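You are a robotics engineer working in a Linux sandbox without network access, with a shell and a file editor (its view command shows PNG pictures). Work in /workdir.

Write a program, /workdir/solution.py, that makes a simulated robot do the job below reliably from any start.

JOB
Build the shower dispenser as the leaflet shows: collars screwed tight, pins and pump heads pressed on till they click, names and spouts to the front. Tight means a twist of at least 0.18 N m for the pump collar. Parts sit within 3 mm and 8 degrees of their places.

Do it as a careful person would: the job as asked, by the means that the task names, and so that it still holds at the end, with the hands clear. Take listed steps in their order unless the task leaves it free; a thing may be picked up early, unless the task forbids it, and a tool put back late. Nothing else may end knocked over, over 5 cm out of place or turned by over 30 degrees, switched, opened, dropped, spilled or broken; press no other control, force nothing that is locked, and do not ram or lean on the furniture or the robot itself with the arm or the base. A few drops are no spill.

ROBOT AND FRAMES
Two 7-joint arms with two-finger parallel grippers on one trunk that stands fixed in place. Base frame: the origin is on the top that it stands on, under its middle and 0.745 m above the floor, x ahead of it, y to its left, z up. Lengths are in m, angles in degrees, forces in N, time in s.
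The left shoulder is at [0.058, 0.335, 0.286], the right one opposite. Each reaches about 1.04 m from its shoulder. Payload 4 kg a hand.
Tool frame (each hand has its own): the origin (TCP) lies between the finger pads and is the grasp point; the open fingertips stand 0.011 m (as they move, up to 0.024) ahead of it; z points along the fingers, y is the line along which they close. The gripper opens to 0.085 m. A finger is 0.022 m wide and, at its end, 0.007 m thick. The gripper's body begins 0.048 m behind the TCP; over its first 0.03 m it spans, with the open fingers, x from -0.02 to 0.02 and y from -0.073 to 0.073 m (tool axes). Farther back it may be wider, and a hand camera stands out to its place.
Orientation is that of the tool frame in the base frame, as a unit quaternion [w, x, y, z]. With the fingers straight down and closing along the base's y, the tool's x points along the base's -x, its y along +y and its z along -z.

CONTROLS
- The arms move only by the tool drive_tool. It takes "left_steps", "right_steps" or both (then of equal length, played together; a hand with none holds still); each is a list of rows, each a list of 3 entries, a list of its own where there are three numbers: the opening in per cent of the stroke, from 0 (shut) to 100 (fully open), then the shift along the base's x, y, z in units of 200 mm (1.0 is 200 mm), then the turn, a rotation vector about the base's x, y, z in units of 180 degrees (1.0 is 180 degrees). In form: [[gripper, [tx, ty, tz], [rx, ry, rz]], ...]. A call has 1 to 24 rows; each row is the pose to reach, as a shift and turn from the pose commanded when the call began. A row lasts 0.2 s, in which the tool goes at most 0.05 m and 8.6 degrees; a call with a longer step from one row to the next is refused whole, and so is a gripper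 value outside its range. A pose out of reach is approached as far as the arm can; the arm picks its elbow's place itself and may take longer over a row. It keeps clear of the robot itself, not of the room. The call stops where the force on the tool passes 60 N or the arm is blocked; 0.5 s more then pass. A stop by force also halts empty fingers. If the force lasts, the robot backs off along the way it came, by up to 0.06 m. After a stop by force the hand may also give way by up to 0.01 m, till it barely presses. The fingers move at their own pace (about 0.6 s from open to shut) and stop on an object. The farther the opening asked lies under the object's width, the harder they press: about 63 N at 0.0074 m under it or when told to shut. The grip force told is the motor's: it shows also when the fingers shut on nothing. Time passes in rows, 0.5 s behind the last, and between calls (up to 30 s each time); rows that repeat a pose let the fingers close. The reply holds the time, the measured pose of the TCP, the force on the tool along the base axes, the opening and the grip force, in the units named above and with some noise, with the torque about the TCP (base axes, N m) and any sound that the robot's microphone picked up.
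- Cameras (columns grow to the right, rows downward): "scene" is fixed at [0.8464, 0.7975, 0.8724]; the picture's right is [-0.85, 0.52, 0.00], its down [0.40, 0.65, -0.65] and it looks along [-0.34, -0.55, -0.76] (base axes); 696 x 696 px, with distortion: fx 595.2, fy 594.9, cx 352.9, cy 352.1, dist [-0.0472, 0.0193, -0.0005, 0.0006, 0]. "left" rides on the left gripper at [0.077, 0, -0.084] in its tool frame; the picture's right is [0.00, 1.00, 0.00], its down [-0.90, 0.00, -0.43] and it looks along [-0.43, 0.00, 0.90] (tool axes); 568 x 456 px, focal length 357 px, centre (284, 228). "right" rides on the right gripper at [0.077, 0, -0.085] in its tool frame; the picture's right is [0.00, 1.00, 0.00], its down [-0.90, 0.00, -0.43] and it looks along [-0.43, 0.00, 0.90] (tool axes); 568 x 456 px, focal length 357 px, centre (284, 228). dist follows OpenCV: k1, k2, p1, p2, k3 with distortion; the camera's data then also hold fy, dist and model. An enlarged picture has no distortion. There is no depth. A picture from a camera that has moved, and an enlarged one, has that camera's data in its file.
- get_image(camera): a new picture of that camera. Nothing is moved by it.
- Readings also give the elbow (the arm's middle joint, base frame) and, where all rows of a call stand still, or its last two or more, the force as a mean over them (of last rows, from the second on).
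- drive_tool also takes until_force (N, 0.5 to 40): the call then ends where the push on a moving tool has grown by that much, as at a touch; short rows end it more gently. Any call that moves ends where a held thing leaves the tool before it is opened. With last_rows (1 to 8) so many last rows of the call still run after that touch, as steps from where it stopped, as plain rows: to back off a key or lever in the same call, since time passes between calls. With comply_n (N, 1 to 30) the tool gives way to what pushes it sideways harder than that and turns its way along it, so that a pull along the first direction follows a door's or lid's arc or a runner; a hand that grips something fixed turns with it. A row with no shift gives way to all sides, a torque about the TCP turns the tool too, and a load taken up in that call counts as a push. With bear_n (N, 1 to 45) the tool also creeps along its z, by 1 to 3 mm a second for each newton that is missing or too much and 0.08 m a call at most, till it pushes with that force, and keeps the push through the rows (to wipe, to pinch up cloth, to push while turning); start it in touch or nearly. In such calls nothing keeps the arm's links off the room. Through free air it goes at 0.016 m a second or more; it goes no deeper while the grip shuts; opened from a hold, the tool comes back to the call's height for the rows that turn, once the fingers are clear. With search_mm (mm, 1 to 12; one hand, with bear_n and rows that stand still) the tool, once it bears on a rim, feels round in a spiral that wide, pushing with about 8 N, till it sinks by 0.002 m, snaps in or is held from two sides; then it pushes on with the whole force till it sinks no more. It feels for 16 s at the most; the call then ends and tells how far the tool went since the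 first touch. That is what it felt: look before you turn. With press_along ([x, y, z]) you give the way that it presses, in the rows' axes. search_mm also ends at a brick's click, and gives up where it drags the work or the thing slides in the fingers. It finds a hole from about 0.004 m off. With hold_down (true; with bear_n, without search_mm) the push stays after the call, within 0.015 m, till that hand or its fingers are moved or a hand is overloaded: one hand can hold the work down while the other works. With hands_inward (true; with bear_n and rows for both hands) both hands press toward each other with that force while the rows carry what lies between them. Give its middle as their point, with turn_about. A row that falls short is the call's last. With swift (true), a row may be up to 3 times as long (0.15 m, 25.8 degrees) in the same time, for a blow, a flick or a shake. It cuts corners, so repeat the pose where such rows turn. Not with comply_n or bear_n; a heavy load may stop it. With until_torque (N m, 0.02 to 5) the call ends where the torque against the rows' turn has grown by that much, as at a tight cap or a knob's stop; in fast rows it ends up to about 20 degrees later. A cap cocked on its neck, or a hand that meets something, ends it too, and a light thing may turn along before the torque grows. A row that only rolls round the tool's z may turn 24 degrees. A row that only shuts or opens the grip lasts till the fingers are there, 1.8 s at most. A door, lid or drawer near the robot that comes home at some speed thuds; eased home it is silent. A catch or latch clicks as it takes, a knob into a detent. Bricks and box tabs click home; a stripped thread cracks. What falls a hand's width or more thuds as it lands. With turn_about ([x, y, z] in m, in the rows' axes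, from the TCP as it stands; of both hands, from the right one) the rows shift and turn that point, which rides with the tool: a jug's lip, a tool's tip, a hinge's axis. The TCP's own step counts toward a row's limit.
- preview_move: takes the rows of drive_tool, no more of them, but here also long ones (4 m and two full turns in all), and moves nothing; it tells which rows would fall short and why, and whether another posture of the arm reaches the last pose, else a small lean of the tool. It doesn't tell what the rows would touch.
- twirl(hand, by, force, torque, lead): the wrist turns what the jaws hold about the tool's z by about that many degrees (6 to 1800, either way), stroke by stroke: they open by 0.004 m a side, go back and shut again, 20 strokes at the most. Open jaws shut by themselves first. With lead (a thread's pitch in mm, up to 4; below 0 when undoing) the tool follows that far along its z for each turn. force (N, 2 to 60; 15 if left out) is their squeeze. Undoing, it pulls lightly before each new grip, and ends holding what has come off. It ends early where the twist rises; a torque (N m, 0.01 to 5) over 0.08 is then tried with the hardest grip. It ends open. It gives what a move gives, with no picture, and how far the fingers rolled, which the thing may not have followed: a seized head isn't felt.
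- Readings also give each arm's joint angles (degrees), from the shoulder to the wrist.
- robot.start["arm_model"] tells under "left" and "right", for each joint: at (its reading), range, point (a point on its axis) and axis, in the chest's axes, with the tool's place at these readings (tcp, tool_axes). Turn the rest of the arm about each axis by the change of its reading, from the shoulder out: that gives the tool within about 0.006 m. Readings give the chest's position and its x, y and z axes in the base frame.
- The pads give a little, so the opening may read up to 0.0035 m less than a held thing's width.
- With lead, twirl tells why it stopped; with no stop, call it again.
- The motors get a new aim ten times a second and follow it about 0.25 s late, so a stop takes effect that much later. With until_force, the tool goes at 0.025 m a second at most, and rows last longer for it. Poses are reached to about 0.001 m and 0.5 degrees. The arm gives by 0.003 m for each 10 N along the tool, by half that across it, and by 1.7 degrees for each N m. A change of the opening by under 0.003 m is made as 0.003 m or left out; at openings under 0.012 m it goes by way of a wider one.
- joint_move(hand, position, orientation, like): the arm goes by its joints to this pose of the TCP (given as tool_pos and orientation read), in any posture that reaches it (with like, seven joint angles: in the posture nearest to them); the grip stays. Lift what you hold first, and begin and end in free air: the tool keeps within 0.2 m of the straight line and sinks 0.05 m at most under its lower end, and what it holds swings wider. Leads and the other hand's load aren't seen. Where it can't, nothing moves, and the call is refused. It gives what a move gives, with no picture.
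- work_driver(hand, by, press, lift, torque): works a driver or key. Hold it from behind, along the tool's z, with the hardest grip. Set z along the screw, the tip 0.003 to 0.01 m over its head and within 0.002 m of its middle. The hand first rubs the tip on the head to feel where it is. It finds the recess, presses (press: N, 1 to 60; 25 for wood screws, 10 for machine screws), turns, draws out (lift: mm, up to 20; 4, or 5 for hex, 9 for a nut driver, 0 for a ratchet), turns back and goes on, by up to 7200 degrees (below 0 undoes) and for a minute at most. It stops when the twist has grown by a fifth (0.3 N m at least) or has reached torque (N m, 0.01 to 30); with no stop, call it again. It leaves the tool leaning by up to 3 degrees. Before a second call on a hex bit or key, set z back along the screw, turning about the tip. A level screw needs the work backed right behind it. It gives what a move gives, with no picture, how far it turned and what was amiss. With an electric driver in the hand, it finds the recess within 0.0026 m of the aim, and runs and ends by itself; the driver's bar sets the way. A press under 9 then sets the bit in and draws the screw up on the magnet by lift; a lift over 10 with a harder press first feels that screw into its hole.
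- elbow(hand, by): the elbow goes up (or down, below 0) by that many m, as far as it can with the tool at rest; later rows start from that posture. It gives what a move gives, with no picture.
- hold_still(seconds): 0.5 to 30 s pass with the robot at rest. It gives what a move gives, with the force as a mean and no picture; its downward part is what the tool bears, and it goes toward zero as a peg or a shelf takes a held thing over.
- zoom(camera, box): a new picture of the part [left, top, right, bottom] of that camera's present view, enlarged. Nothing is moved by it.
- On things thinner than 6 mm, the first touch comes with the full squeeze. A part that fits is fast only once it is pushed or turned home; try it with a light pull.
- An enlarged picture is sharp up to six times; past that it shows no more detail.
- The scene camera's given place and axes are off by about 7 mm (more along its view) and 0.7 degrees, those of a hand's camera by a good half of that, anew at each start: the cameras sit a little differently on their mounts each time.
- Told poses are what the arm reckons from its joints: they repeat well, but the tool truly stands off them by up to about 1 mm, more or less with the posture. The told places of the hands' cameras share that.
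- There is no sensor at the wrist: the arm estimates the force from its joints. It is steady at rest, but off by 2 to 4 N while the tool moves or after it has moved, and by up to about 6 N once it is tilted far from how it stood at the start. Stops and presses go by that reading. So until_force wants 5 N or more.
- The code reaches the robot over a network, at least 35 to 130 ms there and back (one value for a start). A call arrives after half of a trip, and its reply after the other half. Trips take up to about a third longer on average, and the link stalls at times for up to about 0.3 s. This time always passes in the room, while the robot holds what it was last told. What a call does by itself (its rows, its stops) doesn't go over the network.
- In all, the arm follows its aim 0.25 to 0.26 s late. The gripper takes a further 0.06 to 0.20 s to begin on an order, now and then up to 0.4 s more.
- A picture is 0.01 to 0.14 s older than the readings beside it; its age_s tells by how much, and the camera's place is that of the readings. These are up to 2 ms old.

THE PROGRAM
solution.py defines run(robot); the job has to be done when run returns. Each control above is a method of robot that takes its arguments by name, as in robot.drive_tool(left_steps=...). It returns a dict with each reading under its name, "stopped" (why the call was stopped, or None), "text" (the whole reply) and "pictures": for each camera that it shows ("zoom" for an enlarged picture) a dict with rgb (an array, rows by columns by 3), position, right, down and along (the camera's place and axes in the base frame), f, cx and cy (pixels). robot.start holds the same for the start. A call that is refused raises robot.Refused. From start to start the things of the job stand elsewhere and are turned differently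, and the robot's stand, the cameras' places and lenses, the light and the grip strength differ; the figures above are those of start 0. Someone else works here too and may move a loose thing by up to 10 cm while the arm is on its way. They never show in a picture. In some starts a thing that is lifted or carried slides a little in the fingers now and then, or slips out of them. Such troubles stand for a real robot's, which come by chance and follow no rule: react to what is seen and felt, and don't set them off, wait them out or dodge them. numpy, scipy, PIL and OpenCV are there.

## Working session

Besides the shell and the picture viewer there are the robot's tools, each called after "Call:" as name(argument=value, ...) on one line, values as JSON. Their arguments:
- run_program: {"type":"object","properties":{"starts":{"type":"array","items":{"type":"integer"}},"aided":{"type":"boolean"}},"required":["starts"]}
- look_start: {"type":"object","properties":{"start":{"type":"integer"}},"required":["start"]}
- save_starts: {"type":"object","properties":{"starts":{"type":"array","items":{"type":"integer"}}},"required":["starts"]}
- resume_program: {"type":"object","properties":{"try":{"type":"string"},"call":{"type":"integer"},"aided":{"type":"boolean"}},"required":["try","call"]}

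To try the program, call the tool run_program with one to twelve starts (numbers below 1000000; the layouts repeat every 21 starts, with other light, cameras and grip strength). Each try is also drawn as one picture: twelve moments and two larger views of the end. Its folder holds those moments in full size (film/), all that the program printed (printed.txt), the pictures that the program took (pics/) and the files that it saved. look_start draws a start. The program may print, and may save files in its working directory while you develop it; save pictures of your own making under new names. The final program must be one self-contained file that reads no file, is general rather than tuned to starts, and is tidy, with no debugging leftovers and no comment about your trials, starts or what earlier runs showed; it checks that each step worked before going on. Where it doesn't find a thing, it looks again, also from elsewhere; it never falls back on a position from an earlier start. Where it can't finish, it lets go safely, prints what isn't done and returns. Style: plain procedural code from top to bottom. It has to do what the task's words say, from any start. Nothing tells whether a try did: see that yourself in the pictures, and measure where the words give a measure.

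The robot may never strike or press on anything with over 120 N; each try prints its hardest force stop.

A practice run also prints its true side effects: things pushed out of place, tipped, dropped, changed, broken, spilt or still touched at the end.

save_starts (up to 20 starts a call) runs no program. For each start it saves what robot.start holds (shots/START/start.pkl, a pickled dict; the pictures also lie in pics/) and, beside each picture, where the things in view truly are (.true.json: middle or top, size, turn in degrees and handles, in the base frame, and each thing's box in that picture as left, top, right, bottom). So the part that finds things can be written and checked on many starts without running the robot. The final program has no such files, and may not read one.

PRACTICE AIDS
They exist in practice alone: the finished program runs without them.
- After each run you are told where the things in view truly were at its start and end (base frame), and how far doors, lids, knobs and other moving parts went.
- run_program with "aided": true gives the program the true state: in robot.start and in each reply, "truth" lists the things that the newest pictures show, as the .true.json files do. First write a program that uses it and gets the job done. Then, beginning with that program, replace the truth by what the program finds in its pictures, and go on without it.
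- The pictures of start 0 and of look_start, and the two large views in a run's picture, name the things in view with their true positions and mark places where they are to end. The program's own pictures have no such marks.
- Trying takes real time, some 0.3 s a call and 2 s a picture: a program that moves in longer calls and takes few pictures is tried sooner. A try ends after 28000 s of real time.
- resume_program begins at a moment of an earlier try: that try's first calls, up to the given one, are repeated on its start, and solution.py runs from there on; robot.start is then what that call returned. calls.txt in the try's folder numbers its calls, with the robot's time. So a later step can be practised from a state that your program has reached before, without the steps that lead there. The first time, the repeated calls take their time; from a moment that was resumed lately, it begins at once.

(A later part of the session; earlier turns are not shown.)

View /workdir/m.png

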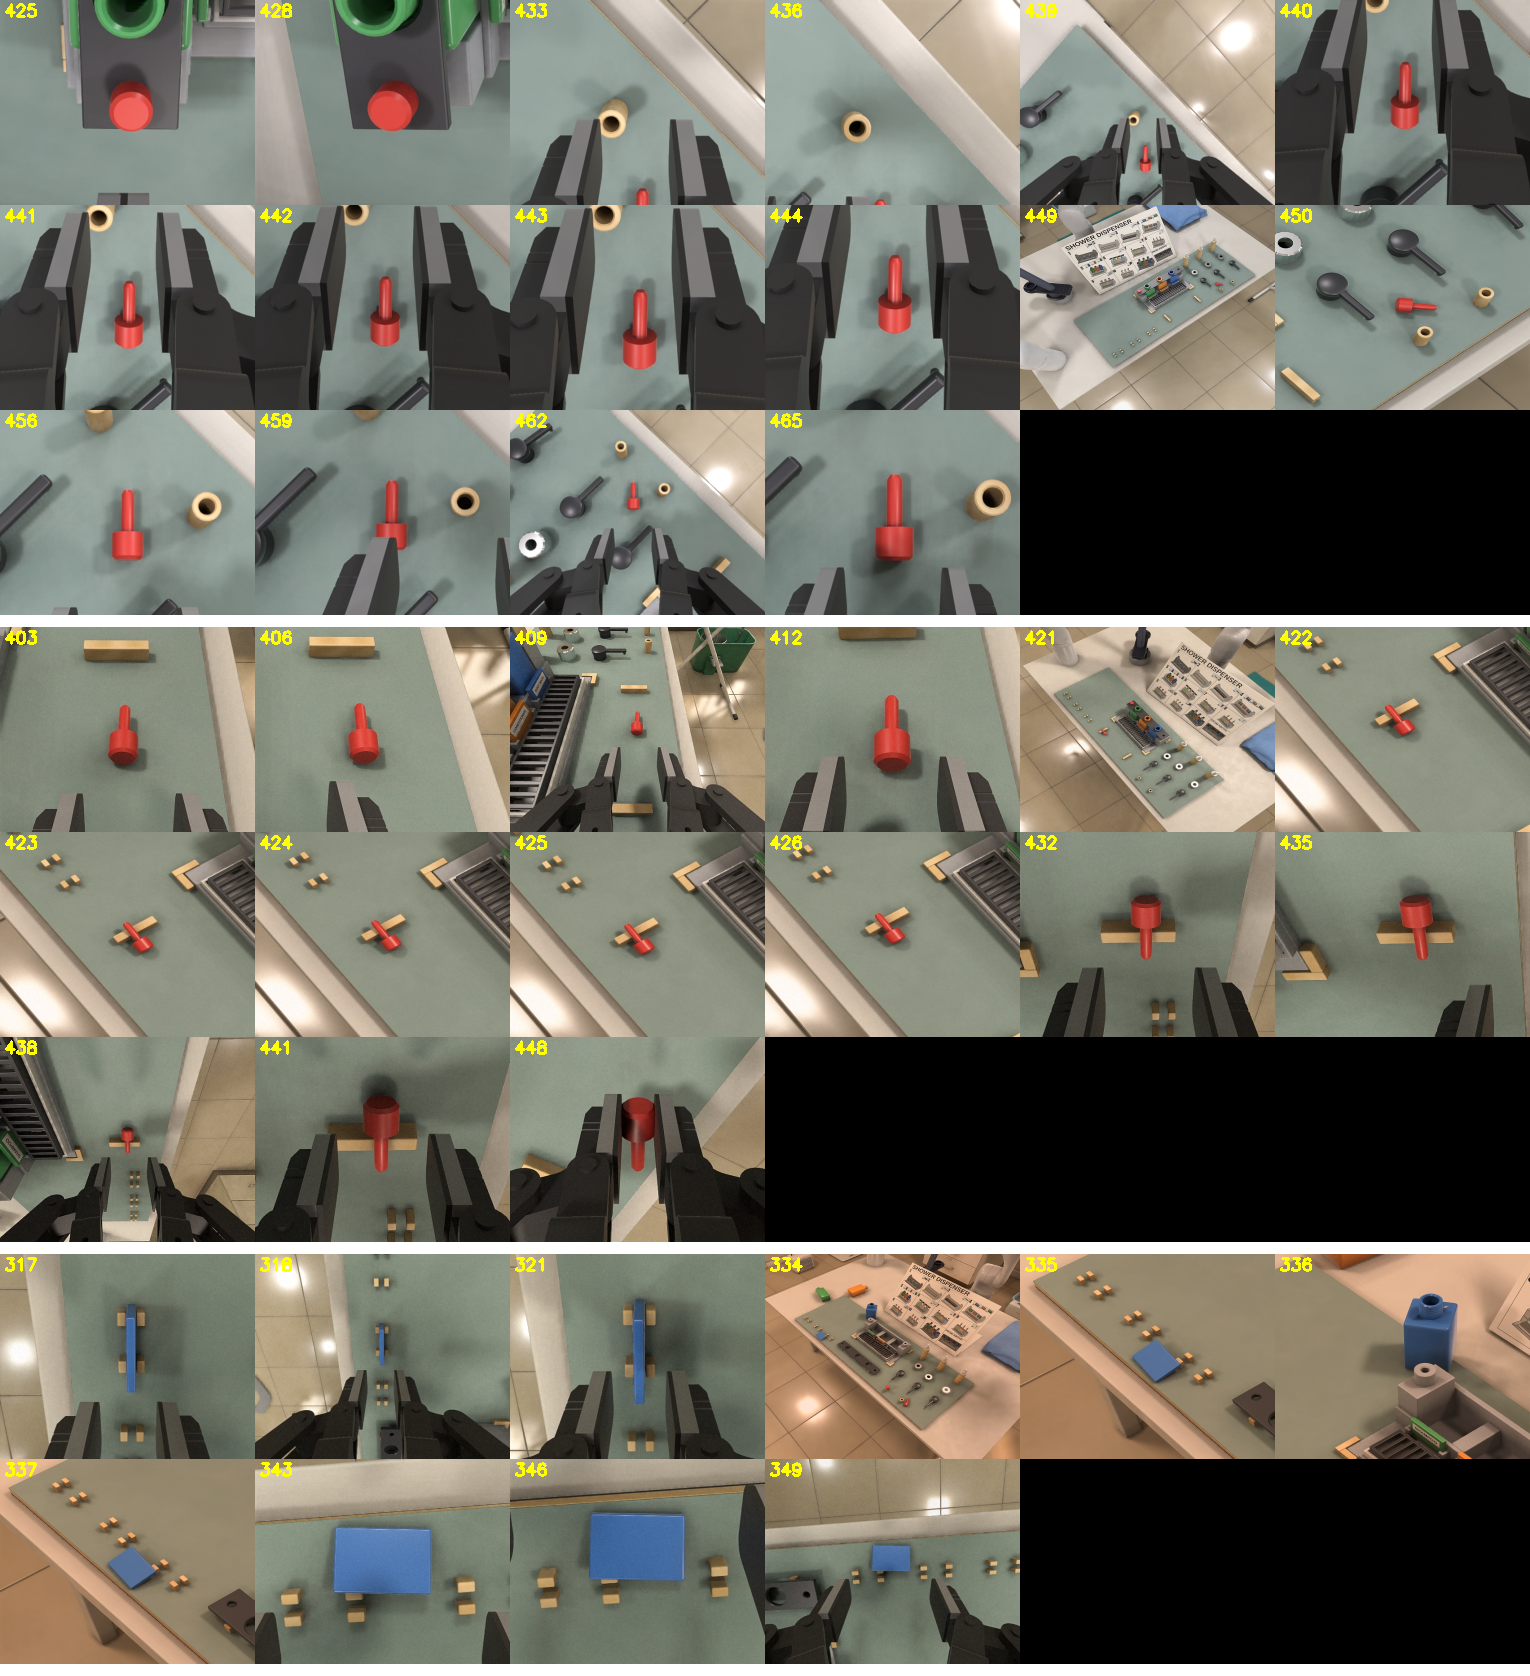

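View /workdir/m2.png

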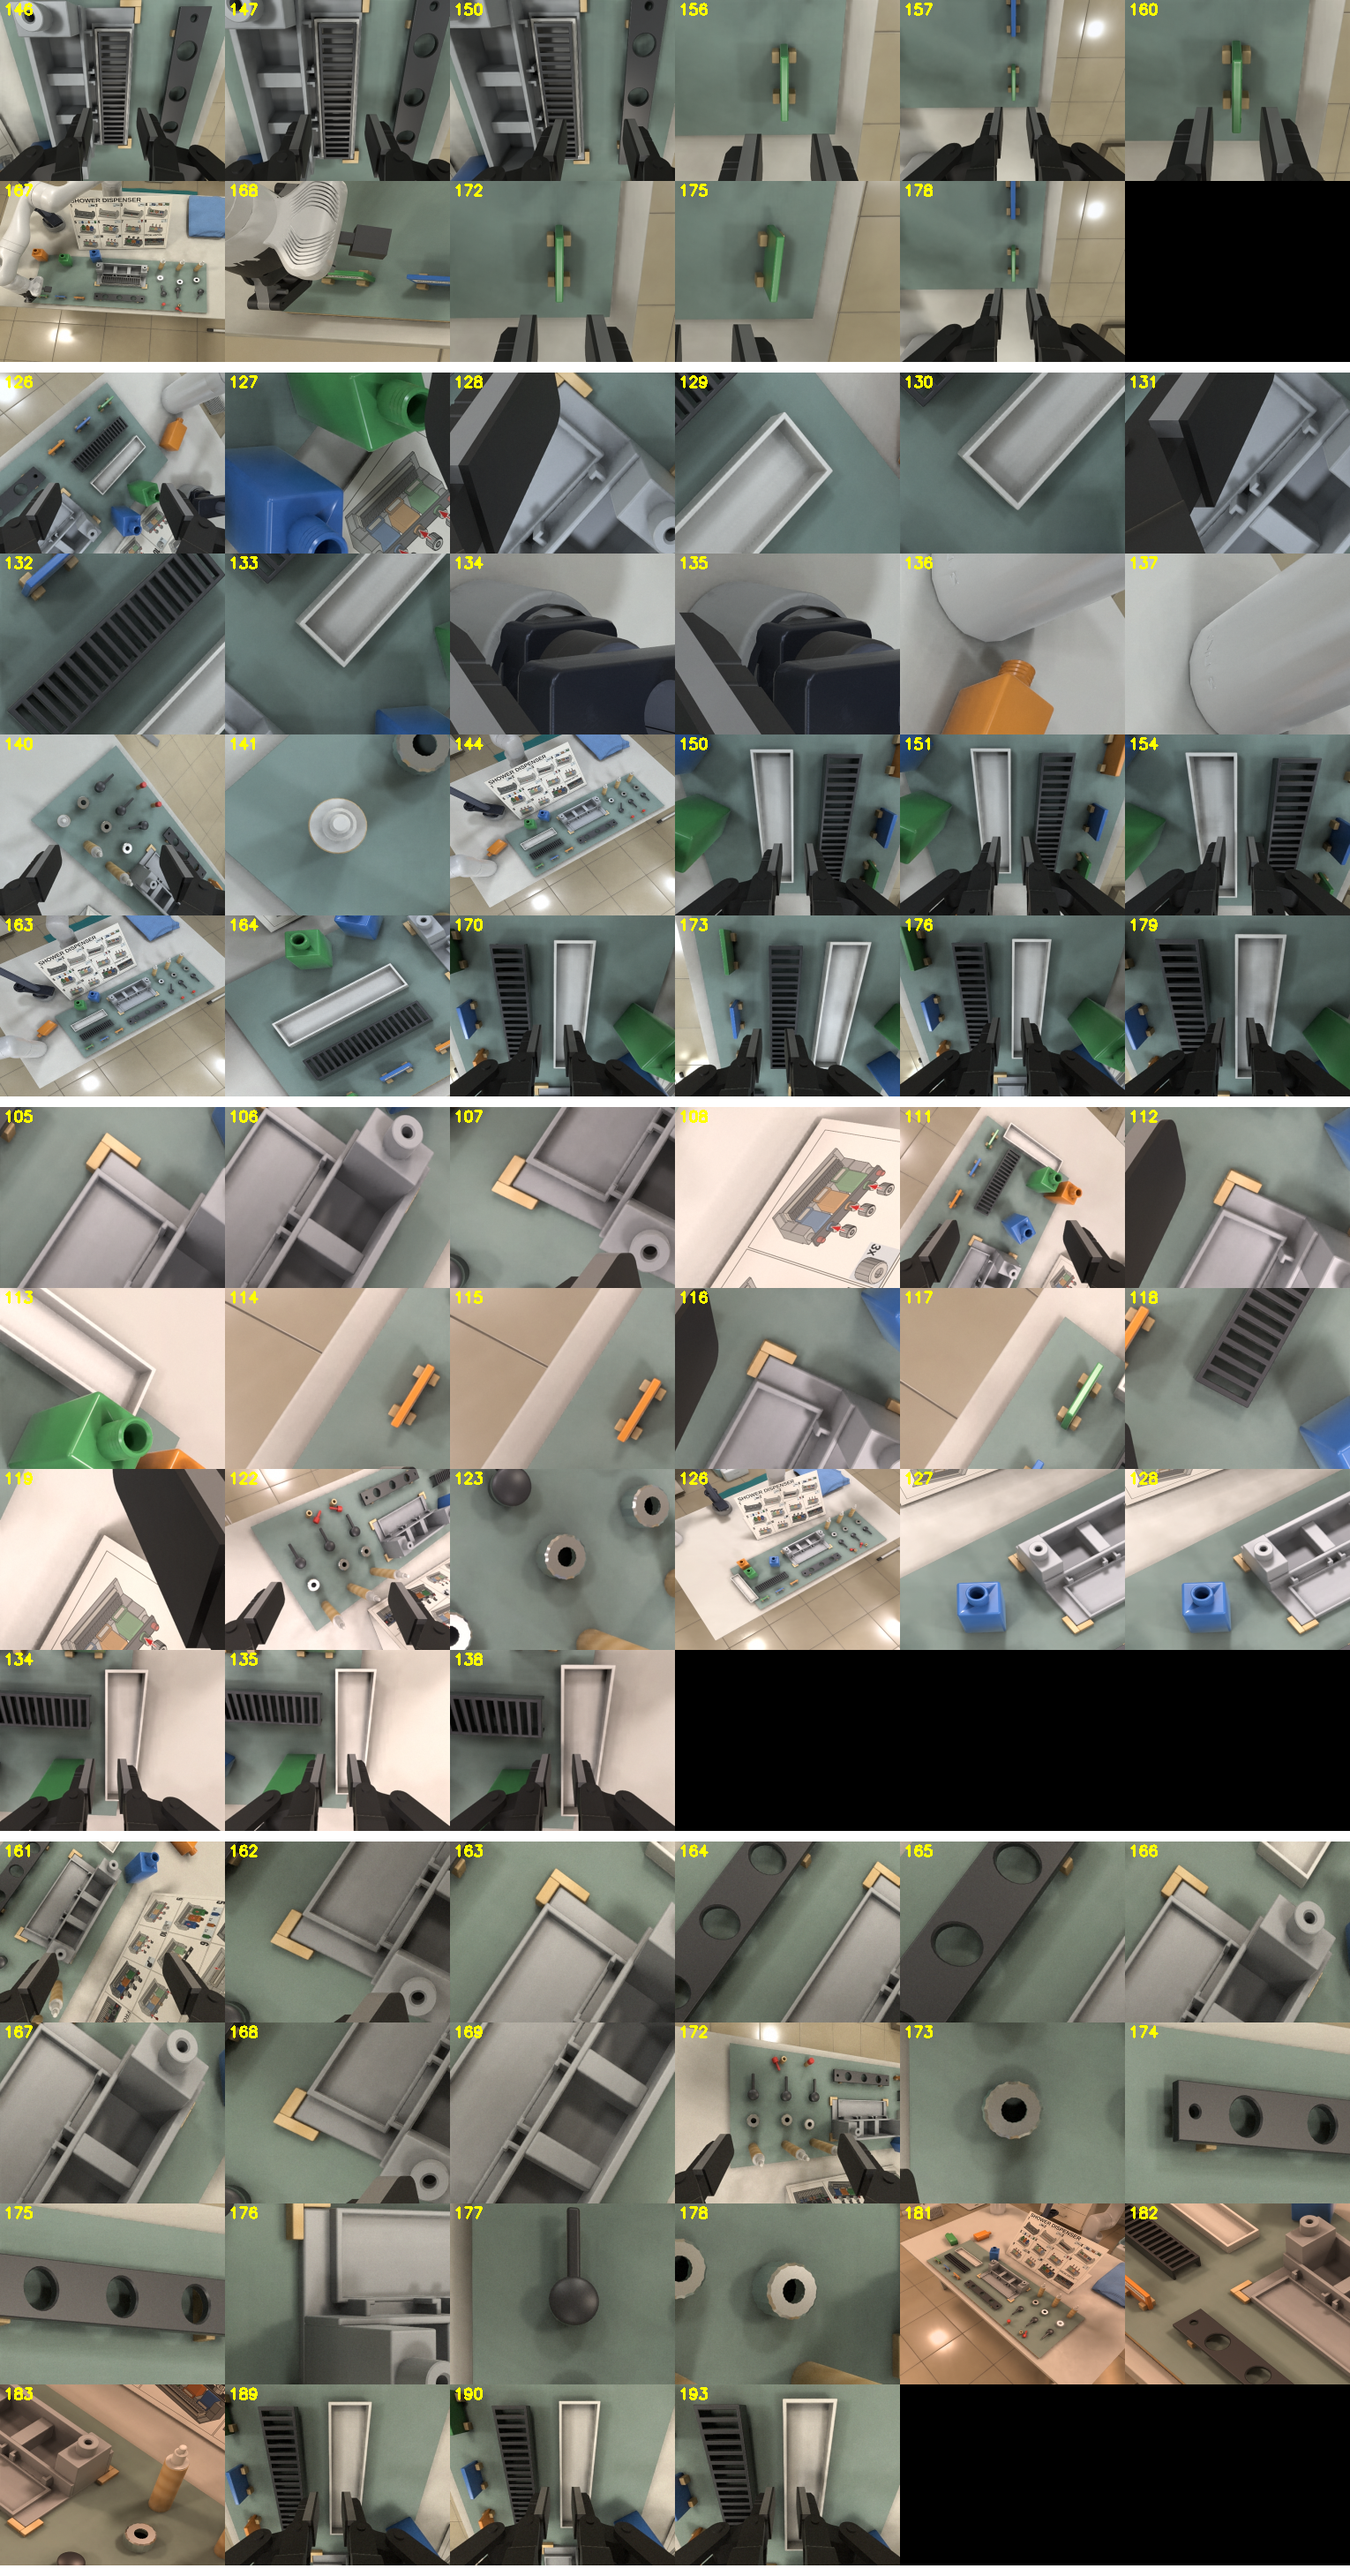

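```bash
cd /workdir; cmp solution.py runs/040_start311/solution.py && echo same; grep -n -E "open\(|imwrite|imread|pickle|truth|log\(|TODO|debug|trial|np\.load|np\.save" solution.py | grep -v "np.log\|math.log"; grep -n "print(" solution.py; sed -n 1,25p solution.py; grep -n "#" solution.py | grep -v "# -----"
```

```text
same
1109:    trials = [fit(pairs, shift(*shifts[k]) @ T, (8, 8, 8, 0.5, 0.5, 0.5), (1.5, 1.2, 1, 0.6, 0.4), prior=T) for k in np.argsort(-scores)[:8]]
1110:    seen, share, _ = fit(pairs, max(trials, key=lambda t: t[1])[0], (8, 8, 8, 1, 1, 1), (1, 0.7, 0.5, 0.4, 0.3, 0.3, 0.3), prior=T)
2293:        print('Stopped:', trouble)
2297:    print('Not done: ' + ', '.join(missing) if missing else 'The dispenser is built.')
"""Builds the shower dispenser as its leaflet shows. Lengths are in mm and angles in degrees."""
import itertools
import re
import time

import cv2
import numpy as np
from scipy.spatial.transform import Rotation


# ---------------------------------------------------------------- frames

def first(row):
    return row[0]


def unit(v):
    v = np.asarray(v, float)
    return v / np.maximum(np.linalg.norm(v, axis=-1, keepdims=True), 1e-12)


def frame(p=(0, 0, 0), rot=None):
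    T = np.eye(4)
    T[:3, 3] = p
    if rot is not None:
225:# The work frame lies on the mat under the middle pocket: x points to the dispenser's front, y along its bar.
1936:        if width(view['name']) > 10:  # a thin part cannot sit skewed between the pads
1974:    if part['kind'] != 'bar':  # the bar hides too much of the base
```

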